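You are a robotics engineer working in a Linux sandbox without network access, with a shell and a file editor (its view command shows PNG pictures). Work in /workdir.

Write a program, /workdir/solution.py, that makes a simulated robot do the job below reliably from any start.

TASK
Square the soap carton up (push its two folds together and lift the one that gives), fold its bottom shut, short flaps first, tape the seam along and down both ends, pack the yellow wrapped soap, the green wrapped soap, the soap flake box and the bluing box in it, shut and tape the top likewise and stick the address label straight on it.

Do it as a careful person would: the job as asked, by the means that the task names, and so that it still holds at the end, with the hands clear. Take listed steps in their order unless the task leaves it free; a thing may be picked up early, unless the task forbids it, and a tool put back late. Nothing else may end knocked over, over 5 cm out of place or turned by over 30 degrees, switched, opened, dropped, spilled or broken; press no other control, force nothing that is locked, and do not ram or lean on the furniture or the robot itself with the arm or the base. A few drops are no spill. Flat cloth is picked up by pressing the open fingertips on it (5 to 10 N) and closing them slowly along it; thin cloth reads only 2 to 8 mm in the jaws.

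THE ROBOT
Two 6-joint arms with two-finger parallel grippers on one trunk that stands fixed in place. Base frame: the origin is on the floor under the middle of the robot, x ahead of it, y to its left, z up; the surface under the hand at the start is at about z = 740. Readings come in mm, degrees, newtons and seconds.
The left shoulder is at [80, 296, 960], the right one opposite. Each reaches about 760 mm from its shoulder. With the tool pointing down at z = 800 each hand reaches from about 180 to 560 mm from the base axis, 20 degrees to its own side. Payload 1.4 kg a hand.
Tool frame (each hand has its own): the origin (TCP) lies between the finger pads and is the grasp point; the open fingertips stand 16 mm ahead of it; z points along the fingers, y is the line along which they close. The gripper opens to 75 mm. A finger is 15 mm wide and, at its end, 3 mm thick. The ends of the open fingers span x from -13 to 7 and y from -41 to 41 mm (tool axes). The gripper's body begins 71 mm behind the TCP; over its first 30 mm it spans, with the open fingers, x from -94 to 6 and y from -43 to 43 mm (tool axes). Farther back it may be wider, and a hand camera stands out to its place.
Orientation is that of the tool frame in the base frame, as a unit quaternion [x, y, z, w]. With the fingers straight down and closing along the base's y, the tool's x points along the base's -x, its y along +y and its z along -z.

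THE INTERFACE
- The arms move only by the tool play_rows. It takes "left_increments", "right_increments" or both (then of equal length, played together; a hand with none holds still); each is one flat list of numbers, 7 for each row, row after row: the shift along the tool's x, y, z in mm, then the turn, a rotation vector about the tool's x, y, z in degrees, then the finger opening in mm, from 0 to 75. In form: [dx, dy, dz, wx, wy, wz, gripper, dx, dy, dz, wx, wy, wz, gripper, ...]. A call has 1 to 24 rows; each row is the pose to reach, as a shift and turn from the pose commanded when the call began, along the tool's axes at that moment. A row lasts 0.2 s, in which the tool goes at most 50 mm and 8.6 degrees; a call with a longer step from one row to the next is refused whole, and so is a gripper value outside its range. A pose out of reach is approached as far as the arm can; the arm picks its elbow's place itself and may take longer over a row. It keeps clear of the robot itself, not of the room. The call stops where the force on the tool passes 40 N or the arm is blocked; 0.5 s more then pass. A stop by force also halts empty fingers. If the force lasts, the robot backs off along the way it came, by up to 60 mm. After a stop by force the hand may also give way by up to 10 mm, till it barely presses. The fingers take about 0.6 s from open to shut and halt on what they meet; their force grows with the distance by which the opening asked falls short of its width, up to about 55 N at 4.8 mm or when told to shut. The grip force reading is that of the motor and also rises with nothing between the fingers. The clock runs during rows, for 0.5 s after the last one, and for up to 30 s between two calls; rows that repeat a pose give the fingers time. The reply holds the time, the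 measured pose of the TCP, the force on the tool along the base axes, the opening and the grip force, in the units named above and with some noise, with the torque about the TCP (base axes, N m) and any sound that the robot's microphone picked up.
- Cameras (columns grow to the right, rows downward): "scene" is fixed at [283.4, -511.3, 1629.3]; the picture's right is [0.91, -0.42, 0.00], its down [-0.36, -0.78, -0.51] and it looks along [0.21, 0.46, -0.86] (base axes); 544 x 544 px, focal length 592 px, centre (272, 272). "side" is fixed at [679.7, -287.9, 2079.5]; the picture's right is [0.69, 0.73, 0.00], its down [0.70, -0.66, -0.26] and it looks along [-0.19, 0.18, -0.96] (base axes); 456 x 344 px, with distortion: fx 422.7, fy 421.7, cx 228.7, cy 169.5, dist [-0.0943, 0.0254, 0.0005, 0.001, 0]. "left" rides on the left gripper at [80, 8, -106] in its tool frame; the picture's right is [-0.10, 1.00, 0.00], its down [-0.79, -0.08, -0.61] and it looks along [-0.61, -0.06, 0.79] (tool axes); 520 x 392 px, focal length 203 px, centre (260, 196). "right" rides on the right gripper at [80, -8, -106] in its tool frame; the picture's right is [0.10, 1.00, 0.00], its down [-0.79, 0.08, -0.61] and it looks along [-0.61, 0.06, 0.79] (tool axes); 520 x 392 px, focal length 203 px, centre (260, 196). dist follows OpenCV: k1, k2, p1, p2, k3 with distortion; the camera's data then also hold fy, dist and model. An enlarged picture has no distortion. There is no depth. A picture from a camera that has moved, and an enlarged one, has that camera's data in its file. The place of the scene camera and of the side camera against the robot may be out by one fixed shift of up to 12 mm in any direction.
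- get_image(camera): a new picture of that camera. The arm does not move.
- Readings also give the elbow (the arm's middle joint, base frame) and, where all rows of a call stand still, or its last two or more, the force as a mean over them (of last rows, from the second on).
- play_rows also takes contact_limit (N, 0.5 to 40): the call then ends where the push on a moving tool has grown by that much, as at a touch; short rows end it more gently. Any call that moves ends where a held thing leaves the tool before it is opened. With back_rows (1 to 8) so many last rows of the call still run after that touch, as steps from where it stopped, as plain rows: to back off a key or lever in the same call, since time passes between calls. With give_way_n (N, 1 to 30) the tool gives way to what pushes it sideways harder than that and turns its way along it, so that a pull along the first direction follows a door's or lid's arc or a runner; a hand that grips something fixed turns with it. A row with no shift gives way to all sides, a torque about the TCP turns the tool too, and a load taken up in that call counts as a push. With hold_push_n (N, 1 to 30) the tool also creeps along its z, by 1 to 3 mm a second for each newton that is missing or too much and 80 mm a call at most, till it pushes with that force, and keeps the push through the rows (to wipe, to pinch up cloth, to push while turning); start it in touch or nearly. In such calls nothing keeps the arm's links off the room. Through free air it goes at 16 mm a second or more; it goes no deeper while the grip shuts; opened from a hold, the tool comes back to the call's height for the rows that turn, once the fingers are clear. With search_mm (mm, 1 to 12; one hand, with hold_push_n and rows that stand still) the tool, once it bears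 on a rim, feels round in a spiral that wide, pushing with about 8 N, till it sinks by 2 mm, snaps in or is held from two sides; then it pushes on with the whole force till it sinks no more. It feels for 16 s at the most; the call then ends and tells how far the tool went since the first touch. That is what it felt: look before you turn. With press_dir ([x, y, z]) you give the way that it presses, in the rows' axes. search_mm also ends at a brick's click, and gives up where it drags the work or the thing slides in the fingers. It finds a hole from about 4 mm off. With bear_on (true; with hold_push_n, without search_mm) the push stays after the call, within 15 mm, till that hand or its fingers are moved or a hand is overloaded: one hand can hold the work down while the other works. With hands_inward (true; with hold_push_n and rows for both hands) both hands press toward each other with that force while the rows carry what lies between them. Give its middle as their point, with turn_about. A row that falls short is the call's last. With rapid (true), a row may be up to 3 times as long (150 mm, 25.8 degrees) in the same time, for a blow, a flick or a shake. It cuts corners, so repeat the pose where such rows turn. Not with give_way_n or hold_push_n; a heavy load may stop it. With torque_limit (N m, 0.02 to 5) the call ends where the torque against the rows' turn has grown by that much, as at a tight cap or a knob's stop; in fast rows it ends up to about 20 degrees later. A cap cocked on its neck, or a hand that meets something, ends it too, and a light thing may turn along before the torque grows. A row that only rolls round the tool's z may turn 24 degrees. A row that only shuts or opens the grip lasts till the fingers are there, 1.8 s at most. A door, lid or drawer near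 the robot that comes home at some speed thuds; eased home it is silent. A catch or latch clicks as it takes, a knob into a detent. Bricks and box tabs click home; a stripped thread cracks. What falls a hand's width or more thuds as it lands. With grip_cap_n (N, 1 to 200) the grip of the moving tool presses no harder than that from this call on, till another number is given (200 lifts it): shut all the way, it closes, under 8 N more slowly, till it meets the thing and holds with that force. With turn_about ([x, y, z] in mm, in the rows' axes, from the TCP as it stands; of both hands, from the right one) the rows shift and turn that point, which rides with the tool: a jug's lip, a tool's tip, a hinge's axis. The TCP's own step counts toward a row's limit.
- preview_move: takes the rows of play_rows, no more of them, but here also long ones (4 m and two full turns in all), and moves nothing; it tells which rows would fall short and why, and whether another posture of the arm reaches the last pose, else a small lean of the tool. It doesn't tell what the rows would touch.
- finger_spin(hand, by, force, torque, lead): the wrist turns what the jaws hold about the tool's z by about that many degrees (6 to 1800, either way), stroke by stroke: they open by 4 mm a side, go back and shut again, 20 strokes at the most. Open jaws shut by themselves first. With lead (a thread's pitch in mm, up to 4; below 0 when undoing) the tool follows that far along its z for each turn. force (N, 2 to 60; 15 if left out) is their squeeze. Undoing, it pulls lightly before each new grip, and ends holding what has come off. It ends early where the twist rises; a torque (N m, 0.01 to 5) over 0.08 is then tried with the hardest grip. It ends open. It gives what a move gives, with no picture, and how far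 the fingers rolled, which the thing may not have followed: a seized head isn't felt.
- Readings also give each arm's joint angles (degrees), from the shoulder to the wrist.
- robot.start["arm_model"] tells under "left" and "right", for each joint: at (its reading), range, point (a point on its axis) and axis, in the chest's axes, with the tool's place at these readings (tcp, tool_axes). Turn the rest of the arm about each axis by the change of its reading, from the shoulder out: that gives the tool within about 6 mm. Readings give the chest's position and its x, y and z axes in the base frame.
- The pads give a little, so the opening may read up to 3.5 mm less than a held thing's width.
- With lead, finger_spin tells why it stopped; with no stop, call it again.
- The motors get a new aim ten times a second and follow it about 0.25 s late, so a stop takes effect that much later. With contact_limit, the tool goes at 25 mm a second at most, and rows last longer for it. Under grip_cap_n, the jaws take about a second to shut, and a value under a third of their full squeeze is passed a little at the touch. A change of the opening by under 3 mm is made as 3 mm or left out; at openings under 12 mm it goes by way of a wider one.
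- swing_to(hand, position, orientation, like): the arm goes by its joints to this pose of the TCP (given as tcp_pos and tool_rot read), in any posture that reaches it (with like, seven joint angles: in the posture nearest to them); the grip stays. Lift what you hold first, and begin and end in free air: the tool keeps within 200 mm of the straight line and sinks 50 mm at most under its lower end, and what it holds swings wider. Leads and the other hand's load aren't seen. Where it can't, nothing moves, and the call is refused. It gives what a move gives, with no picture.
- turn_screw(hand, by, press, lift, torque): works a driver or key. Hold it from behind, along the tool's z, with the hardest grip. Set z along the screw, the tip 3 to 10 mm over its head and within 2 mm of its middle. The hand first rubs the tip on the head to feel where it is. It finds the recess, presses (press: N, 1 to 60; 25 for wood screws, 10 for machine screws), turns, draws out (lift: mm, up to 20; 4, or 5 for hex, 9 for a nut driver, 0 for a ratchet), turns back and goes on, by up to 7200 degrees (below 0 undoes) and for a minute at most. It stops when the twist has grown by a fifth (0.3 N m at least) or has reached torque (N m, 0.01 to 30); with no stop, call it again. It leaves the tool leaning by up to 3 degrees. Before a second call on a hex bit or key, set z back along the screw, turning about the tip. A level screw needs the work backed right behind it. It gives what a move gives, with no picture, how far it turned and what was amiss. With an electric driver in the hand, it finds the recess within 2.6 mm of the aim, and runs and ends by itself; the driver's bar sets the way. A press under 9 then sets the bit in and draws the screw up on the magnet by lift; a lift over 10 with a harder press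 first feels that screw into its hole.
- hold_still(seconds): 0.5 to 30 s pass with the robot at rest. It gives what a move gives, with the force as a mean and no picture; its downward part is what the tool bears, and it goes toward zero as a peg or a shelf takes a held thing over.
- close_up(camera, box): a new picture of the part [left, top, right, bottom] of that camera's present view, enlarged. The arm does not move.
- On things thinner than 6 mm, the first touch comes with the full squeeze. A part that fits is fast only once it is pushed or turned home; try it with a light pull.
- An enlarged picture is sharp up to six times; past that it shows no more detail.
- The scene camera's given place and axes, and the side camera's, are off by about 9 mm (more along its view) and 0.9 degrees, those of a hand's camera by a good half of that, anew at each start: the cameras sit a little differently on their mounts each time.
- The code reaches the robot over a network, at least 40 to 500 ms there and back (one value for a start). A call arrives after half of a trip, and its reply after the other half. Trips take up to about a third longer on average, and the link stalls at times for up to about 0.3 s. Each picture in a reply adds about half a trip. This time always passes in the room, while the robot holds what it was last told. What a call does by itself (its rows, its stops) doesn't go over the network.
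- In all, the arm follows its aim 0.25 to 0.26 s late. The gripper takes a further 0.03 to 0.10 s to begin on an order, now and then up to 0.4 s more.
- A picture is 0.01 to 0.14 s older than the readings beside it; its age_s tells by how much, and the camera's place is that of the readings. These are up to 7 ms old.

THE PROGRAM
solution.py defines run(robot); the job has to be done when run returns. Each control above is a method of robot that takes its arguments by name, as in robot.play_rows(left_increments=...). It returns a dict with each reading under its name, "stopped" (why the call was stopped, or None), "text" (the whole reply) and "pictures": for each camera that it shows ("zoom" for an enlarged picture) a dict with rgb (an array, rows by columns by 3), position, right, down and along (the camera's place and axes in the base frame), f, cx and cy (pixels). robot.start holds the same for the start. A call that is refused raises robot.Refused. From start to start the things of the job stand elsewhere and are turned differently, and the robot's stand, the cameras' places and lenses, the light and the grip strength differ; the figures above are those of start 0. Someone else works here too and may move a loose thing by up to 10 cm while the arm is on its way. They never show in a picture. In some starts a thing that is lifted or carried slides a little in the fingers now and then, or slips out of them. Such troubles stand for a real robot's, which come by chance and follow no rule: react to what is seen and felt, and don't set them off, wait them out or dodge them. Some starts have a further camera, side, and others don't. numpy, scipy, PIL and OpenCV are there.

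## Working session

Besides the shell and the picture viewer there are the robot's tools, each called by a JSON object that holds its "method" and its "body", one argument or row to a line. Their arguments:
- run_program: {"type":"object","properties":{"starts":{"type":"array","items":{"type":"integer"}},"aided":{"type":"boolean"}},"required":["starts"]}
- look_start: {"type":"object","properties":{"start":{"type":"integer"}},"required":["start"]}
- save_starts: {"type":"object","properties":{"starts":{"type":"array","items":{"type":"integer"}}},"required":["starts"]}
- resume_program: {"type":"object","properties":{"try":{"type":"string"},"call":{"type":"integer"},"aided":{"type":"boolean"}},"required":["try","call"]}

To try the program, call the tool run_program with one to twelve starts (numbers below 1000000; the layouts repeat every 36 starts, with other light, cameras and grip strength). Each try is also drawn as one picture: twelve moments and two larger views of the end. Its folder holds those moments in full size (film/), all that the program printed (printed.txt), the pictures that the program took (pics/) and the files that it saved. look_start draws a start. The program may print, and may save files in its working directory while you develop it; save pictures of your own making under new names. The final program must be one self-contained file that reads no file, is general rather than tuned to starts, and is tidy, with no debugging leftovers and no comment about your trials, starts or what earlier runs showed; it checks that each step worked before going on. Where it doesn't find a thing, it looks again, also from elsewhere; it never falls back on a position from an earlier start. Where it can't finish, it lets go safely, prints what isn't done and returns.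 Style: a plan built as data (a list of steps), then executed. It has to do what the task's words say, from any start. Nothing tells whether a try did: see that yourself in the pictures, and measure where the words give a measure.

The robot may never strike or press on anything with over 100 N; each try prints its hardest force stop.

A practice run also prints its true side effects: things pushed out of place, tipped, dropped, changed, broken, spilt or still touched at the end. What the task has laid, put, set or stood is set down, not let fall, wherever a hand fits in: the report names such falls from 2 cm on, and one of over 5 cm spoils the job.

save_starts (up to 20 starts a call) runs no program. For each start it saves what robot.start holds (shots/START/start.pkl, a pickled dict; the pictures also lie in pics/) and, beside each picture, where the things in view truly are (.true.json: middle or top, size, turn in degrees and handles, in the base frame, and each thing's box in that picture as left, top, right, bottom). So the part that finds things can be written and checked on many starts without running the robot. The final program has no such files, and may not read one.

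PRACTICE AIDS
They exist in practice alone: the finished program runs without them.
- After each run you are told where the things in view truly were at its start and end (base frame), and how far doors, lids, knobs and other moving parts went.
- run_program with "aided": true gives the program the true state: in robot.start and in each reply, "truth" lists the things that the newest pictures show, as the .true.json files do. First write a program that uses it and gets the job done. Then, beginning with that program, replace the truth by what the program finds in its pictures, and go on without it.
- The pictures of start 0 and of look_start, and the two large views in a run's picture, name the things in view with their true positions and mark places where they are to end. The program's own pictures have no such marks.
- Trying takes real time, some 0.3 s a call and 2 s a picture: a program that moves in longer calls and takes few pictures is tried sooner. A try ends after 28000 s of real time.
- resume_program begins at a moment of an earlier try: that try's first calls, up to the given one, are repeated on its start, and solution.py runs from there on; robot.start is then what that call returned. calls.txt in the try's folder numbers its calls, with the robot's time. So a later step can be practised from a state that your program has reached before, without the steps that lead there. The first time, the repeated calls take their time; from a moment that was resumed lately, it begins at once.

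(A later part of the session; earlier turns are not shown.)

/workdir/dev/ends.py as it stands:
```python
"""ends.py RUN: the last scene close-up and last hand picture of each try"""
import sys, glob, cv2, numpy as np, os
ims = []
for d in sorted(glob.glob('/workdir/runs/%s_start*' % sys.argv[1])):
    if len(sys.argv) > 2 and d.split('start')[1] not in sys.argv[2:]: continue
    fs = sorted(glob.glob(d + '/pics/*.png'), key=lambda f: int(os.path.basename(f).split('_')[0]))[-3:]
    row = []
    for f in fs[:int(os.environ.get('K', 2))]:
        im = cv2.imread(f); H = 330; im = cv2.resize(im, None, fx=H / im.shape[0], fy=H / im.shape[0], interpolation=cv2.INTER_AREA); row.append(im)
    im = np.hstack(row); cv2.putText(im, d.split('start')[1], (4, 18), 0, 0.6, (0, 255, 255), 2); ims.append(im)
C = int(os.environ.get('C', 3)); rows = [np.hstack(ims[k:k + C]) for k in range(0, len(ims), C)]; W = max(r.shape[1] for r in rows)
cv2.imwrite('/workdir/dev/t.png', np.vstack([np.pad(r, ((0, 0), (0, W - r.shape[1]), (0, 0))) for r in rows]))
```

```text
truly, at the end (base frame, mm): soap carton middle [334.0, -250.0, 876.0], turned -6.0 degrees; wrapped soap middle [470.0, 101.0, 759.0], turned 2.0 degrees; wrapped soap middle [370.0, 197.0, 759.0], turned -160.0 degrees; soap flake box middle [478.0, 220.0, 759.0], turned 83.0 degrees; bluing box middle [337.0, 44.0, 756.0], turned 61.0 degrees; address label middle [576.0, 106.0, 815.0], turned -80.0 degrees; soap carton front bottom flap middle [334.0, -250.0, 970.0], turned to 0.2 degrees (shut 90.0, open 0.0); soap carton left bottom flap middle [260.0, -164.0, 966.0], turned to 0.0 degrees (shut 90.0, open 0.0); soap carton front top flap middle [334.0, -250.0, 783.0], turned to 0.1 degrees (shut 90.0, open 0.0); soap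 carton left wall middle [260.0, -164.0, 876.0], turned to 62.1 degrees (shut 90.0, open 0.0); soap carton back bottom flap middle [429.0, -106.0, 970.0], turned to 0.0 degrees (shut 90.0, open 0.0); soap carton left top flap middle [260.0, -164.0, 787.0], turned to 0.0 degrees (shut 90.0, open 0.0); soap carton right bottom flap middle [502.0, -192.0, 966.0], turned to -0.0 degrees (shut 90.0, open 0.0); soap carton right wall middle [502.0, -192.0, 876.0], turned to 62.1 degrees (shut 90.0, open 0.0); soap carton back wall middle [429.0, -106.0, 876.0], turned to 117.9 degrees (shut 90.0, open 0.0); soap carton right top flap middle [502.0, -192.0, 787.0], turned to -0.0 degrees (shut 90.0, open 0.0)
truly, parts that move: soap carton left bottom flap turns from 90 (shut) to 0 (open) degrees: 0 at the start, 0 to 0 on the way, 0 at the end; soap carton front bottom flap turns from 90 (shut) to 0 (open) degrees: 0 at the start, 0 to 0.2 on the way, 0.2 at the end; soap carton left wall turns from 90 (shut) to 0 (open) degrees: 2 at the start, 2 to 134.7 on the way, 62.1 at the end; soap carton left top flap turns from 90 (shut) to 0 (open) degrees: 0 at the start, 0 to 0 on the way, 0 at the end; soap carton back bottom flap turns from 90 (shut) to 0 (open) degrees: 0 at the start, 0 to 0 on the way, 0 at the end; soap carton front top flap turns from 90 (shut) to 0 (open) degrees: 0 at the start, 0 to 0.5 on the way, 0.1 at the end; soap carton back wall turns from 90 (shut) to 0 (open) degrees: 178 at the start, 45.3 to 178 on the way, 117.9 at the end; soap carton right bottom flap turns from 90 (shut) to 0 (open) degrees: -0 at the start, -0 to -0 on the way, -0 at the end
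turn it bottom up: the carton is not to be seen as it should stand
turn it bottom up: out of reach for the left hand
turn it bottom up: out of reach for the right hand
turn it bottom up: out of reach for the left hand
turn it bottom up: out of reach for the left hand
turn it bottom up: out of reach for the left hand
Not done: turn it bottom up; fold the bottom's short flaps; set the carton in its place; fold the bottom's far long flap; fold the bottom's near long flap; tape the bottom; turn it upright; pack the yellow wrapped soap; pack the green wrapped soap; pack the soap flake box; pack the bluing box; set the packed carton in its place; fold the top's short flaps; fold the top's far long flap; fold the top's near long flap; tape the top; put the tape gun back; stick the label on; check the label

start 1071: the program ran to its end; ended at 1061 s after 580 calls; force stops 0; side effects: none; picture: runs/089_start1071/film.png
truly, at the start (base frame, mm): soap carton middle [450.0, -165.0, 742.0], turned -90.0 degrees; wrapped soap middle [334.0, 88.0, 759.0], turned 53.0 degrees; soap carton inside top [405.0, -165.0, 828.0], turned -90.0 degrees; wrapped soap middle [441.0, 214.0, 759.0], turned -88.0 degrees; soap flake box middle [475.0, 40.0, 759.0], turned 0.0 degrees; bluing box middle [470.0, 125.0, 756.0], turned 0.0 degrees; address label middle [595.0, 95.0, 815.0], turned -90.0 degrees; soap carton left bottom flap middle [360.0, -130.0, 749.0], turned to 0.0 degrees (shut 90.0, open 0.0); soap carton front bottom flap middle [356.0, -165.0, 742.0], turned to 0.0 degrees (shut 90.0, open 0.0); soap carton left wall middle [450.0, -130.0, 749.0], turned to 2.0 degrees (shut 90.0, open 0.0); soap carton back bottom flap middle [356.0, -335.0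, 752.0], turned to 0.0 degrees (shut 90.0, open 0.0); soap carton left top flap middle [540.0, -130.0, 749.0], turned to 0.0 degrees (shut 90.0, open 0.0); soap carton front top flap middle [544.0, -165.0, 742.0], turned to 0.0 degrees (shut 90.0, open 0.0); soap carton back wall middle [450.0, -335.0, 752.0], turned to 178.0 degrees (shut 90.0, open 0.0); soap carton right bottom flap middle [360.0, -370.0, 745.0], turned to -0.0 degrees (shut 90.0, open 0.0); soap carton right wall middle [450.0, -370.0, 745.0], turned to 2.0 degrees (shut 90.0, open 0.0)
truly, at the end (base frame, mm): wrapped soap middle [464.0, -176.0, 765.0], turned -48.0 degrees; soap carton inside top [421.0, -183.0, 748.0], turned -51.0 degrees; wrapped soap middle [409.0, -217.0, 765.0], turned 125.0 degrees; soap flake box middle [461.0, -176.0, 803.0], turned 129.0 degrees; bluing box middle [405.0, -220.0, 800.0], turned 131.0 degrees; address label middle [391.0, -213.0, 845.0], turned -142.0 degrees; soap carton back wall middle [358.0, -243.0, 792.0], turned to 92.3 degrees (shut 90.0, open 0.0); soap carton back top flap middle [391.0, -215.0, 843.0], turned to 90.1 degrees (shut 90.0, open 0.0); soap carton right top flap middle [471.0, -247.0, 839.0], turned to 89.9 degrees (shut 90.0, open 0.0); soap carton back bottom flap middle [391.0, -215.0, 742.0], turned to 90.0 degrees (shut 90.0, open 0.0); soap carton left top flap middle [374.0, -122.0, 828.0], turned to 104.5 degrees (shut 90.0, open 0.0); soap carton front top flap middle [455.0, -155.0, 843.0], turned to 90.1 degrees (shut 90.0, open 0.0); soap carton right wall middle [500.0, -280.0, 792.0], turned to 87.7 degrees (shut 90.0, open 0.0); soap carton left wall middle [346.0, -91.0, 792.0], turned to 87.7 degrees (shut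 90.0, open 0.0); soap carton left bottom flap middle [374.0, -123.0, 751.0], turned to 97.2 degrees (shut 90.0, open 0.0); soap carton front bottom flap middle [455.0, -155.0, 742.0], turned to 90.0 degrees (shut 90.0, open 0.0)
truly, parts that move: soap carton left bottom flap turns from 90 (shut) to 0 (open) degrees: 0 at the start, 0 to 172 on the way, 97.2 at the end; soap carton front bottom flap turns from 90 (shut) to 0 (open) degrees: 0 at the start, -1 to 90.6 on the way, 90 at the end; soap carton left wall turns from 90 (shut) to 0 (open) degrees: 2 at the start, 2 to 134.4 on the way, 87.7 at the end; soap carton back bottom flap turns from 90 (shut) to 0 (open) degrees: 0 at the start, -1.4 to 90.4 on the way, 90 at the end; soap carton left top flap turns from 90 (shut) to 0 (open) degrees: 0 at the start, 0 to 172 on the way, 104.5 at the end; soap carton front top flap turns from 90 (shut) to 0 (open) degrees: 0 at the start, -7.6 to 90.1 on the way, 90.1 at the end; soap carton back wall turns from 90 (shut) to 0 (open) degrees: 178 at the start, 45.6 to 178 on the way, 92.3 at the end; soap carton right bottom flap turns from 90 (shut) to 0 (open) degrees: -0 at the start, -0 to 172 on the way, 89.7 at the end
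The carton is packed, taped and labelled.

start 1072: the program ran to its end; ended at 1280 s after 619 calls; force stops 0; side effects: none; picture: runs/089_start1072/film.png
truly, at the start (base frame, mm): soap carton middle [385.0, -211.0, 742.0], turned -108.0 degrees; wrapped soap middle [422.0, 85.0, 759.0], turned 168.0 degrees; soap carton inside top [343.0, -198.0, 828.0], turned -108.0 degrees; wrapped soap middle [302.0, 114.0, 759.0], turned -125.0 degrees; soap flake box middle [454.0, -6.0, 759.0], turned -24.0 degrees; bluing box middle [432.0, 264.0, 756.0], turned -29.0 degrees; address label middle [588.0, 57.0, 815.0], turned -109.0 degrees; soap carton left bottom flap middle [310.0, -151.0, 749.0], turned to 0.0 degrees (shut 90.0, open 0.0); soap carton front bottom flap middle [296.0, -183.0, 742.0], turned to 0.0 degrees (shut 90.0, open 0.0); soap carton left wall middle [396.0, -178.0, 749.0], turned to 2.0 degrees (shut 90.0, open 0.0); soap carton back bottom flap middle [244.0, -345.0, 752.0], turned to 0.0 degrees (shut 90.0, open 0.0); soap carton left top flap middle [482.0, -205.0, 749.0], turned to 0.0 degrees (shut 90.0, open 0.0); soap carton front top flap middle [475.0, -240.0, 742.0], turned to 0.0 degrees (shut 90.0, open 0.0); soap carton back wall middle [334.0, -373.0, 752.0], turned to 178.0 degrees (shut 90.0, open 0.0); soap carton back top flap middle [423.0, -402.0, 752.0], turned to 0.0 degrees (shut 90.0, open 0.0); label feeder middle [613.0, 49.0, 777.0], turned -109.0 degrees
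truly, at the end (base frame, mm): soap carton middle [476.0, -120.0, 792.0], turned -56.0 degrees; wrapped soap middle [447.0, -172.0, 765.0], turned 123.0 degrees; wrapped soap middle [386.0, -204.0, 765.0], turned 124.0 degrees; bluing box middle [386.0, -202.0, 800.0], turned 125.0 degrees; address label middle [371.0, -190.0, 845.0], turned -146.0 degrees; soap carton back wall middle [337.0, -224.0, 792.0], turned to 92.3 degrees (shut 90.0, open 0.0); soap carton back top flap middle [373.0, -199.0, 843.0], turned to 90.2 degrees (shut 90.0, open 0.0); soap carton right top flap middle [450.0, -237.0, 839.0], turned to 89.9 degrees (shut 90.0, open 0.0); soap carton back bottom flap middle [373.0, -199.0, 742.0], turned to 90.0 degrees (shut 90.0, open 0.0); soap carton right wall middle [476.0, -272.0, 792.0], turned to 87.7 degrees (shut 90.0, open 0.0); soap carton left top flap middle [362.0, -105.0, 828.0], turned to 104.9 degrees (shut 90.0, open 0.0); soap carton front top flap middle [441.0, -144.0, 843.0], turned to 90.2 degrees (shut 90.0, open 0.0); soap carton left wall middle [338.0, -71.0, 792.0], turned to 87.7 degrees (shut 90.0, open 0.0); soap carton left bottom flap middle [363.0, -106.0, 752.0], turned to 98.1 degrees (shut 90.0, open 0.0); soap carton front bottom flap middle [441.0, -144.0, 742.0], turned to 90.0 degrees (shut 90.0, open 0.0); red tape gun middle [483.0, -572.0, 769.0], turned 11.0 degrees
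truly, parts that move: soap carton left bottom flap turns from 90 (shut) to 0 (open) degrees: 0 at the start, 0 to 172 on the way, 98.1 at the end; soap carton front bottom flap turns from 90 (shut) to 0 (open) degrees: 0 at the start, -1.5 to 90.6 on the way, 90 at the end; soap carton left wall turns from 90 (shut) to 0 (open) degrees: 2 at the start, 2 to 134.9 on the way, 87.7 at the end; soap carton back bottom flap turns from 90 (shut) to 0 (open) degrees: 0 at the start, -1.5 to 90.6 on the way, 90 at the end; soap carton left top flap turns from 90 (shut) to 0 (open) degrees: 0 at the start, 0 to 172 on the way, 104.9 at the end; soap carton front top flap turns from 90 (shut) to 0 (open) degrees: 0 at the start, -0.9 to 90.3 on the way, 90.2 at the end; soap carton back wall turns from 90 (shut) to 0 (open) degrees: 178 at the start, 45.1 to 178 on the way, 92.3 at the end; soap carton back top flap turns from 90 (shut) to 0 (open) degrees: 0 at the start, -0.1 to 90.3 on the way, 90.2 at the end
pack the soap flake box: the fingers missed the soap flake box
The carton is packed, taped and labelled.

start 1073: the program ran to its end; ended at 1109 s after 585 calls; force stops 0; side effects: none; picture: runs/089_start1073/film.png
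truly, at the start (base frame, mm): soap carton middle [486.0, -268.0, 742.0], turned -113.0 degrees; wrapped soap middle [406.0, -29.0, 759.0], turned -24.0 degrees; soap carton inside top [445.0, -250.0, 828.0], turned -113.0 degrees; wrapped soap middle [288.0, -68.0, 759.0], turned -116.0 degrees; soap flake box middle [284.0, 109.0, 759.0], turned -74.0 degrees; bluing box middle [444.0, 148.0, 756.0], turned -114.0 degrees; address label middle [566.0, 1.0, 815.0], turned -73.0 degrees; soap carton left bottom flap middle [418.0, -200.0, 749.0], turned to 0.0 degrees (shut 90.0, open 0.0); soap carton front bottom flap middle [400.0, -231.0, 742.0], turned to 0.0 degrees (shut 90.0, open 0.0); soap carton back bottom flap middle [333.0, -387.0, 752.0], turned to 0.0 degrees (shut 90.0, open 0.0); soap carton left wall middle [500.0, -236.0, 749.0], turned to 2.0 degrees (shut 90.0, open 0.0); soap carton right bottom flap middle [322.0, -420.0, 745.0], turned to -0.0 degrees (shut 90.0, open 0.0); soap carton back wall middle [419.0, -424.0, 752.0], turned to 178.0 degrees (shut 90.0, open 0.0); soap carton right wall middle [405.0, -456.0, 745.0], turned to 2.0 degrees (shut 90.0, open 0.0); soap carton left top flap middle [583.0, -271.0, 749.0], turned to 0.0 degrees (shut 90.0, open 0.0); soap carton front top flap middle [572.0, -305.0, 742.0], turned to 0.0 degrees (shut 90.0, open 0.0)
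truly, at the end (base frame, mm): wrapped soap middle [463.0, -186.0, 765.0], turned 124.0 degrees; wrapped soap middle [403.0, -224.0, 765.0], turned -59.0 degrees; soap flake box middle [462.0, -186.0, 803.0], turned 121.0 degrees; bluing box middle [401.0, -223.0, 800.0], turned 122.0 degrees; address label middle [399.0, -221.0, 845.0], turned -146.0 degrees; soap carton back wall middle [352.0, -239.0, 792.0], turned to 91.5 degrees (shut 90.0, open 0.0); soap carton back top flap middle [389.0, -217.0, 843.0], turned to 90.1 degrees (shut 90.0, open 0.0); soap carton right top flap middle [465.0, -260.0, 839.0], turned to 89.9 degrees (shut 90.0, open 0.0); soap carton back bottom flap middle [389.0, -217.0, 742.0], turned to 90.0 degrees (shut 90.0, open 0.0); soap carton right wall middle [489.0, -296.0, 792.0], turned to 88.5 degrees (shut 90.0, open 0.0); soap carton left top flap middle [384.0, -123.0, 828.0], turned to 105.0 degrees (shut 90.0, open 0.0); soap carton front top flap middle [461.0, -167.0, 843.0], turned to 90.1 degrees (shut 90.0, open 0.0); soap carton left wall middle [361.0, -88.0, 792.0], turned to 88.5 degrees (shut 90.0, open 0.0); soap carton left bottom flap middle [385.0, -124.0, 751.0], turned to 97.8 degrees (shut 90.0, open 0.0); soap carton front bottom flap middle [461.0, -167.0, 742.0], turned to 90.0 degrees (shut 90.0, open 0.0); red tape gun middle [432.0, -657.0, 769.0], turned 23.0 degrees
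truly, parts that move: soap carton left bottom flap turns from 90 (shut) to 0 (open) degrees: 0 at the start, 0 to 172 on the way, 97.8 at the end; soap carton front bottom flap turns from 90 (shut) to 0 (open) degrees: 0 at the start, -0.4 to 90.7 on the way, 90 at the end; soap carton back bottom flap turns from 90 (shut) to 0 (open) degrees: 0 at the start, -0.6 to 90.6 on the way, 90 at the end; soap carton left wall turns from 90 (shut) to 0 (open) degrees: 2 at the start, 2 to 133.7 on the way, 88.5 at the end; soap carton right bottom flap turns from 90 (shut) to 0 (open) degrees: -0 at the start, -0 to 172 on the way, 89.7 at the end; soap carton back wall turns from 90 (shut) to 0 (open) degrees: 178 at the start, 46.3 to 178 on the way, 91.5 at the end; soap carton right wall turns from 90 (shut) to 0 (open) degrees: 2 at the start, 2 to 133.7 on the way, 88.5 at the end; soap carton left top flap turns from 90 (shut) to 0 (open) degrees: 0 at the start, 0 to 172 on the way, 105 at the end
The carton is packed, taped and labelled.

start 1074: the program ran to its end; ended at 1130 s after 566 calls; force stops 0; side effects: none; picture: runs/089_start1074/film.png
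truly, at the start (base frame, mm): soap carton middle [474.0, -255.0, 742.0], turned -78.0 degrees; wrapped soap middle [278.0, -85.0, 759.0], turned -43.0 degrees; soap carton inside top [431.0, -264.0, 828.0], turned -78.0 degrees; wrapped soap middle [295.0, 50.0, 759.0], turned -78.0 degrees; soap flake box middle [429.0, -65.0, 759.0], turned 13.0 degrees; bluing box middle [405.0, 139.0, 756.0], turned 107.0 degrees; address label middle [564.0, -49.0, 815.0], turned -87.0 degrees; soap carton left bottom flap middle [379.0, -240.0, 749.0], turned to 0.0 degrees (shut 90.0, open 0.0); soap carton front bottom flap middle [383.0, -275.0, 742.0], turned to 0.0 degrees (shut 90.0, open 0.0); soap carton left wall middle [467.0, -221.0, 749.0], turned to 2.0 degrees (shut 90.0, open 0.0); soap carton back bottom flap middle [419.0, -441.0, 752.0], turned to 0.0 degrees (shut 90.0, open 0.0); soap carton left top flap middle [555.0, -202.0, 749.0], turned to 0.0 degrees (shut 90.0, open 0.0); soap carton front top flap middle [566.0, -235.0, 742.0], turned to 0.0 degrees (shut 90.0, open 0.0); soap carton back wall middle [510.0, -421.0, 752.0], turned to 178.0 degrees (shut 90.0, open 0.0); label feeder middle [590.0, -47.0, 777.0], turned -87.0 degrees; soap carton back top flap middle [602.0, -401.0, 752.0], turned to 0.0 degrees (shut 90.0, open 0.0)
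truly, at the end (base frame, mm): soap carton middle [471.0, -155.0, 792.0], turned -56.0 degrees; wrapped soap middle [442.0, -198.0, 765.0], turned 126.0 degrees; soap carton inside top [399.0, -204.0, 748.0], turned -56.0 degrees; wrapped soap middle [382.0, -241.0, 765.0], turned 125.0 degrees; soap flake box middle [438.0, -201.0, 803.0], turned -53.0 degrees; bluing box middle [380.0, -243.0, 800.0], turned -56.0 degrees; address label middle [371.0, -230.0, 845.0], turned -145.0 degrees; soap carton back top flap middle [367.0, -234.0, 843.0], turned to 90.1 degrees (shut 90.0, open 0.0); soap carton back wall middle [331.0, -259.0, 792.0], turned to 92.3 degrees (shut 90.0, open 0.0); soap carton right top flap middle [444.0, -273.0, 839.0], turned to 89.9 degrees (shut 90.0, open 0.0); soap carton back bottom flap middle [367.0, -234.0, 742.0], turned to 90.0 degrees (shut 90.0, open 0.0); soap carton left top flap middle [357.0, -140.0, 828.0], turned to 104.7 degrees (shut 90.0, open 0.0); soap carton right wall middle [470.0, -308.0, 792.0], turned to 87.7 degrees (shut 90.0, open 0.0); soap carton front top flap middle [435.0, -180.0, 843.0], turned to 90.0 degrees (shut 90.0, open 0.0); soap carton left wall middle [332.0, -107.0, 792.0], turned to 87.7 degrees (shut 90.0, open 0.0); soap carton left bottom flap middle [358.0, -141.0, 752.0], turned to 97.8 degrees (shut 90.0, open 0.0)
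truly, parts that move: soap carton left bottom flap turns from 90 (shut) to 0 (open) degrees: 0 at the start, 0 to 172 on the way, 97.8 at the end; soap carton front bottom flap turns from 90 (shut) to 0 (open) degrees: 0 at the start, -1.5 to 90.6 on the way, 90 at the end; soap carton left wall turns from 90 (shut) to 0 (open) degrees: 2 at the start, 2 to 135 on the way, 87.7 at the end; soap carton back bottom flap turns from 90 (shut) to 0 (open) degrees: 0 at the start, -3.7 to 90.6 on the way, 90 at the end; soap carton left top flap turns from 90 (shut) to 0 (open) degrees: 0 at the start, 0 to 172 on the way, 104.7 at the end; soap carton front top flap turns from 90 (shut) to 0 (open) degrees: 0 at the start, -0.3 to 90.1 on the way, 90 at the end; soap carton back wall turns from 90 (shut) to 0 (open) degrees: 178 at the start, 45 to 178 on the way, 92.3 at the end; soap carton back top flap turns from 90 (shut) to 0 (open) degrees: 0 at the start, -1.7 to 90.3 on the way, 90.1 at the end
The carton is packed, taped and labelled.

start 1075: the program ran to its end; ended at 1138 s after 568 calls; force stops 0; side effects: none; picture: runs/089_start1075/film.png
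truly, at the start (base frame, mm): soap carton middle [483.0, -200.0, 742.0], turned -97.0 degrees; wrapped soap middle [311.0, -117.0, 759.0], turned 95.0 degrees; soap carton inside top [438.0, -194.0, 828.0], turned -97.0 degrees; wrapped soap middle [337.0, 41.0, 759.0], turned 91.0 degrees; soap flake box middle [489.0, 37.0, 759.0], turned 156.0 degrees; bluing box middle [478.0, 153.0, 756.0], turned -113.0 degrees; address label middle [630.0, 57.0, 815.0], turned -83.0 degrees; soap carton left bottom flap middle [397.0, -154.0, 749.0], turned to 0.0 degrees (shut 90.0, open 0.0); soap carton front bottom flap middle [389.0, -189.0, 742.0], turned to 0.0 degrees (shut 90.0, open 0.0); soap carton back bottom flap middle [369.0, -357.0, 752.0], turned to 0.0 degrees (shut 90.0, open 0.0); soap carton left wall middle [487.0, -165.0, 749.0], turned to 2.0 degrees (shut 90.0, open 0.0); soap carton right bottom flap middle [369.0, -393.0, 745.0], turned to -0.0 degrees (shut 90.0, open 0.0); soap carton back wall middle [462.0, -368.0, 752.0], turned to 178.0 degrees (shut 90.0, open 0.0); soap carton right wall middle [458.0, -404.0, 745.0], turned to 2.0 degrees (shut 90.0, open 0.0); soap carton left top flap middle [576.0, -176.0, 749.0], turned to 0.0 degrees (shut 90.0, open 0.0); soap carton front top flap middle [576.0, -211.0, 742.0], turned to 0.0 degrees (shut 90.0, open 0.0)
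truly, at the end (base frame, mm): soap carton middle [486.0, -156.0, 792.0], turned -61.0 degrees; wrapped soap middle [449.0, -197.0, 765.0], turned 118.0 degrees; soap carton inside top [411.0, -199.0, 748.0], turned -61.0 degrees; wrapped soap middle [387.0, -232.0, 765.0], turned -61.0 degrees; soap flake box middle [452.0, -199.0, 803.0], turned 119.0 degrees; bluing box middle [387.0, -232.0, 800.0], turned 119.0 degrees; address label middle [378.0, -221.0, 845.0], turned -151.0 degrees; soap carton back top flap middle [373.0, -221.0, 843.0], turned to 90.1 degrees (shut 90.0, open 0.0); soap carton back wall middle [335.0, -242.0, 792.0], turned to 90.3 degrees (shut 90.0, open 0.0); soap carton right top flap middle [449.0, -268.0, 839.0], turned to 89.8 degrees (shut 90.0, open 0.0); soap carton right wall middle [470.0, -305.0, 792.0], turned to 89.7 degrees (shut 90.0, open 0.0); soap carton back bottom flap middle [373.0, -221.0, 742.0], turned to 90.0 degrees (shut 90.0, open 0.0); soap carton left top flap middle [372.0, -129.0, 828.0], turned to 104.7 degrees (shut 90.0, open 0.0); soap carton front top flap middle [449.0, -178.0, 843.0], turned to 89.8 degrees (shut 90.0, open 0.0); soap carton left wall middle [351.0, -93.0, 792.0], turned to 89.7 degrees (shut 90.0, open 0.0); soap carton left bottom flap middle [372.0, -130.0, 751.0], turned to 97.6 degrees (shut 90.0, open 0.0)
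truly, parts that move: soap carton left bottom flap turns from 90 (shut) to 0 (open) degrees: 0 at the start, 0 to 172 on the way, 97.6 at the end; soap carton front bottom flap turns from 90 (shut) to 0 (open) degrees: 0 at the start, -0.6 to 91 on the way, 90 at the end; soap carton back bottom flap turns from 90 (shut) to 0 (open) degrees: 0 at the start, -0.1 to 90.7 on the way, 90 at the end; soap carton left wall turns from 90 (shut) to 0 (open) degrees: 2 at the start, 2 to 135 on the way, 89.7 at the end; soap carton right bottom flap turns from 90 (shut) to 0 (open) degrees: -0 at the start, -0 to 172 on the way, 89.7 at the end; soap carton back wall turns from 90 (shut) to 0 (open) degrees: 178 at the start, 45 to 178 on the way, 90.3 at the end; soap carton right wall turns from 90 (shut) to 0 (open) degrees: 2 at the start, 2 to 135 on the way, 89.7 at the end; soap carton left top flap turns from 90 (shut) to 0 (open) degrees: 0 at the start, 0 to 172 on the way, 104.7 at the end
The carton is packed, taped and labelled.

start 1076: the program ran to its end; ended at 1359 s after 745 calls; force stops 0; side effects: none; picture: runs/089_start1076/film.png
truly, at the start (base frame, mm): wrapped soap middle [354.0, -13.0, 759.0], turned 168.0 degrees; soap carton inside top [330.0, -249.0, 828.0], turned -82.0 degrees; wrapped soap middle [352.0, 115.0, 759.0], turned -130.0 degrees; soap flake box middle [501.0, 27.0, 759.0], turned 16.0 degrees; bluing box middle [500.0, 157.0, 756.0], turned 164.0 degrees; address label middle [626.0, 37.0, 815.0], turned -100.0 degrees; soap carton left wall middle [369.0, -208.0, 749.0], turned to 2.0 degrees (shut 90.0, open 0.0); soap carton left bottom flap middle [280.0, -220.0, 749.0], turned to 0.0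 degrees (shut 90.0, open 0.0); soap carton left top flap middle [458.0, -195.0, 749.0], turned to 0.0 degrees (shut 90.0, open 0.0); soap carton front bottom flap middle [282.0, -256.0, 742.0], turned to 0.0 degrees (shut 90.0, open 0.0); soap carton front top flap middle [467.0, -229.0, 742.0], turned to 0.0 degrees (shut 90.0, open 0.0); soap carton back wall middle [399.0, -410.0, 752.0], turned to 178.0 degrees (shut 90.0, open 0.0); soap carton back bottom flap middle [306.0, -424.0, 752.0], turned to 0.0 degrees (shut 90.0, open 0.0); soap carton back top flap middle [492.0, -397.0, 752.0], turned to 0.0 degrees (shut 90.0, open 0.0); soap carton right wall middle [404.0, -445.0, 745.0], turned to 2.0 degrees (shut 90.0, open 0.0); soap carton right bottom flap middle [315.0, -458.0, 745.0], turned to -0.0 degrees (shut 90.0, open 0.0)
truly, at the end (base frame, mm): soap carton middle [499.0, -132.0, 792.0], turned -57.0 degrees; wrapped soap middle [464.0, -173.0, 765.0], turned 124.0 degrees; soap carton inside top [426.0, -178.0, 748.0], turned -57.0 degrees; wrapped soap middle [401.0, -212.0, 765.0], turned 123.0 degrees; soap flake box middle [466.0, -175.0, 803.0], turned 123.0 degrees; bluing box middle [405.0, -213.0, 800.0], turned -58.0 degrees; address label middle [393.0, -202.0, 845.0], turned -147.0 degrees; soap carton back wall middle [353.0, -226.0, 792.0], turned to 90.2 degrees (shut 90.0, open 0.0); soap carton back top flap middle [390.0, -202.0, 843.0], turned to 90.1 degrees (shut 90.0, open 0.0); soap carton right top flap middle [469.0, -245.0, 839.0], turned to 89.8 degrees (shut 90.0, open 0.0); soap carton back bottom flap middle [390.0, -202.0, 742.0], turned to 90.0 degrees (shut 90.0, open 0.0); soap carton right wall middle [492.0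, -281.0, 792.0], turned to 89.8 degrees (shut 90.0, open 0.0); soap carton left top flap middle [383.0, -111.0, 828.0], turned to 104.6 degrees (shut 90.0, open 0.0); soap carton front top flap middle [463.0, -155.0, 843.0], turned to 90.0 degrees (shut 90.0, open 0.0); soap carton left wall middle [360.0, -76.0, 792.0], turned to 89.8 degrees (shut 90.0, open 0.0); soap carton left bottom flap middle [384.0, -112.0, 752.0], turned to 97.9 degrees (shut 90.0, open 0.0)
truly, parts that move: soap carton left wall turns from 90 (shut) to 0 (open) degrees: 2 at the start, 2 to 135 on the way, 89.8 at the end; soap carton left bottom flap turns from 90 (shut) to 0 (open) degrees: 0 at the start, 0 to 172 on the way, 97.9 at the end; soap carton left top flap turns from 90 (shut) to 0 (open) degrees: 0 at the start, 0 to 172 on the way, 104.6 at the end; soap carton front bottom flap turns from 90 (shut) to 0 (open) degrees: 0 at the start, -0.3 to 91 on the way, 90 at the end; soap carton front top flap turns from 90 (shut) to 0 (open) degrees: 0 at the start, 0 to 90.1 on the way, 90 at the end; soap carton back wall turns from 90 (shut) to 0 (open) degrees: 178 at the start, 45 to 178 on the way, 90.2 at the end; soap carton back bottom flap turns from 90 (shut) to 0 (open) degrees: 0 at the start, 0 to 90.9 on the way, 90 at the end; soap carton back top flap turns from 90 (shut) to 0 (open) degrees: 0 at the start, -0.6 to 90.3 on the way, 90.1 at the end
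make room: the fingers missed the yellow wrapped soap
make room: goods still lie in the way
The carton is packed, taped and labelled.
```

```bash
cd /workdir; python3 dev/cv.py 089 1072 -l 700 1080; python3 dev/cv.py 089 1070 -l 120 650
```

```text
325:701 326:702 327:703 328:709 329:710 330:711 331:713 332:718 333:719Z 334:720Z 335:720Z 336:727 337:728Z 338:728Z 339:730I 340:730I 341:731I 342:738 343:739I 344:739I 345:740I 346:744 347:744I 348:744I 349:751 350:752 351:753I 352:753I 353:764 354:767 355:767Z 356:768Z 357:770 358:771 359:773 360:777 361:778 362:780 363:782 364:783 365:785 366:787 367:788 368:790 369:792 370:792Z 371:792I 372:793Z 373:801 374:802 375:803Z 376:803Z 377:805 378:806 379:808 380:809 381:811 382:812 383:813 384:817 385:818 386:823 387:824Z 388:824I 389:825I 390:828 391:829 392:831 393:832 394:834 395:835 396:837 397:839 398:840 399:842 400:843Z 401:843Z 402:850 403:850Z 404:851Z 405:853 406:854 407:856 408:857 409:859 410:862 411:864 412:869 413:870 414:871 415:872 416:874 417:876 418:878 419:880 420:881 421:881Z 422:882I 423:882I 424:891 425:892 426:893Z 427:893Z 428:895 429:896 430:898 431:899 432:901 433:902 434:905 435:907 436:912 437:912Z 438:913Z 439:914I 440:916 441:918 442:920 443:922 444:923 445:925 446:927 447:929 448:929Z 449:930Z 450:936 451:936Z 452:937I 453:937I 454:940 455:944 456:946 457:949 458:952 459:955 460:956 461:958 462:960 463:966 464:968 465:968Z 466:969Z 467:969I 468:974 469:975Z 470:976I 471:976I 472:979 473:981 474:983 475:984 476:986 477:989 478:993 479:1002hold_still 480:1004 481:1006 482:1008 483:1008Z 484:1009I 485:1009I 486:1018 487:1018Z 488:1019I 489:1019I 490:1022 491:1024 492:1025 493:1027 494:1029 495:1032 496:1035 497:1037 498:1047hold_still 499:1049 500:1051 501:1052 502:1053Z 503:1053I 504:1054I 505:1061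 506:1061Z 507:1062I 508:1062I 509:1065 510:1067 511:1069 512:1072 513:1073Z 514:1073I 515:1074I 516:1080
57:122 58:124 59:130 60:132 61:134 62:135 63:138 64:146hold_still 65:149 66:155 67:155Z 68:155Z 69:156I 70:187 71:187Z 72:187Z 73:188I 74:223 75:223Z 76:223I 77:224I 78:229 79:231 80:233 81:236 82:237 83:242 84:243 85:249 86:252 87:254 88:255 89:261 90:262 91:263Z 92:263Z 93:263Z 94:292 95:292Z 96:293Z 97:293Z 98:323 99:324 100:325 101:326Z 102:326Z 103:326Z 104:331I 105:332I 106:332I 107:363 108:364Z 109:364Z 110:364Z 111:399 112:399Z 113:399I 114:400I 115:411 116:413 117:414 118:417 119:419 120:423 121:425 122:426 123:432 124:434 125:434Z 126:434Z 127:434Z 128:464 129:465 130:467 131:467Z 132:468Z 133:468I 134:480 135:481 136:483 137:483Z 138:483Z 139:484I 140:504 141:506 142:506Z 143:506I 144:507I 145:515 146:515Z 147:516I 148:516I 149:523 150:524 151:526 152:528 153:530 154:535 155:536 156:538 157:539 158:545 159:545Z 160:545Z 161:545Z 162:577 163:577Z 164:577Z 165:578Z 166:610 167:612 168:613Z 169:613I 170:613I 171:619 172:620 173:626 174:628 175:628Z 176:629Z 177:629I 178:636 179:636 180:638 181:638Z 182:638Z 183:639I 184:644 185:645 186:647 187:647Z 188:647Z 189:648I
```

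View /workdir/runs/089_start1072/film.png

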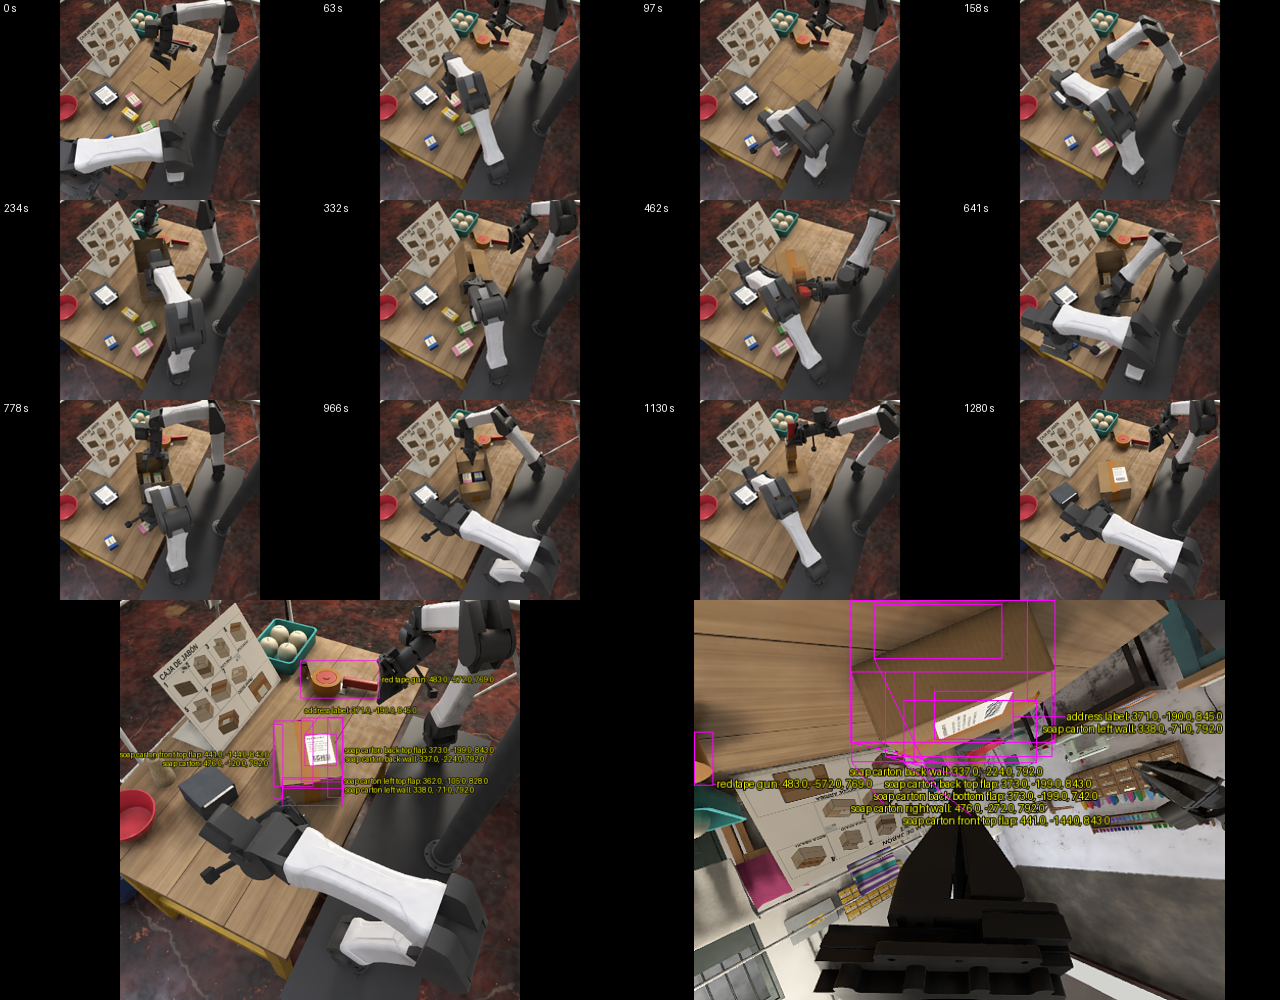

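```bash
cd /workdir; cmp solution.py dev/final_e.py && echo same; wc -l solution.py; export OMP_NUM_THREADS=1 OPENBLAS_NUM_THREADS=1; H=400 C=4 python3 dev/cv.py 089 1072:448-453,465-467; cp dev/t.png dev/t1.png; python3 dev/ends.py 089; cp dev/t.png dev/t2.png
```

```text
same
2843 solution.py
8
```

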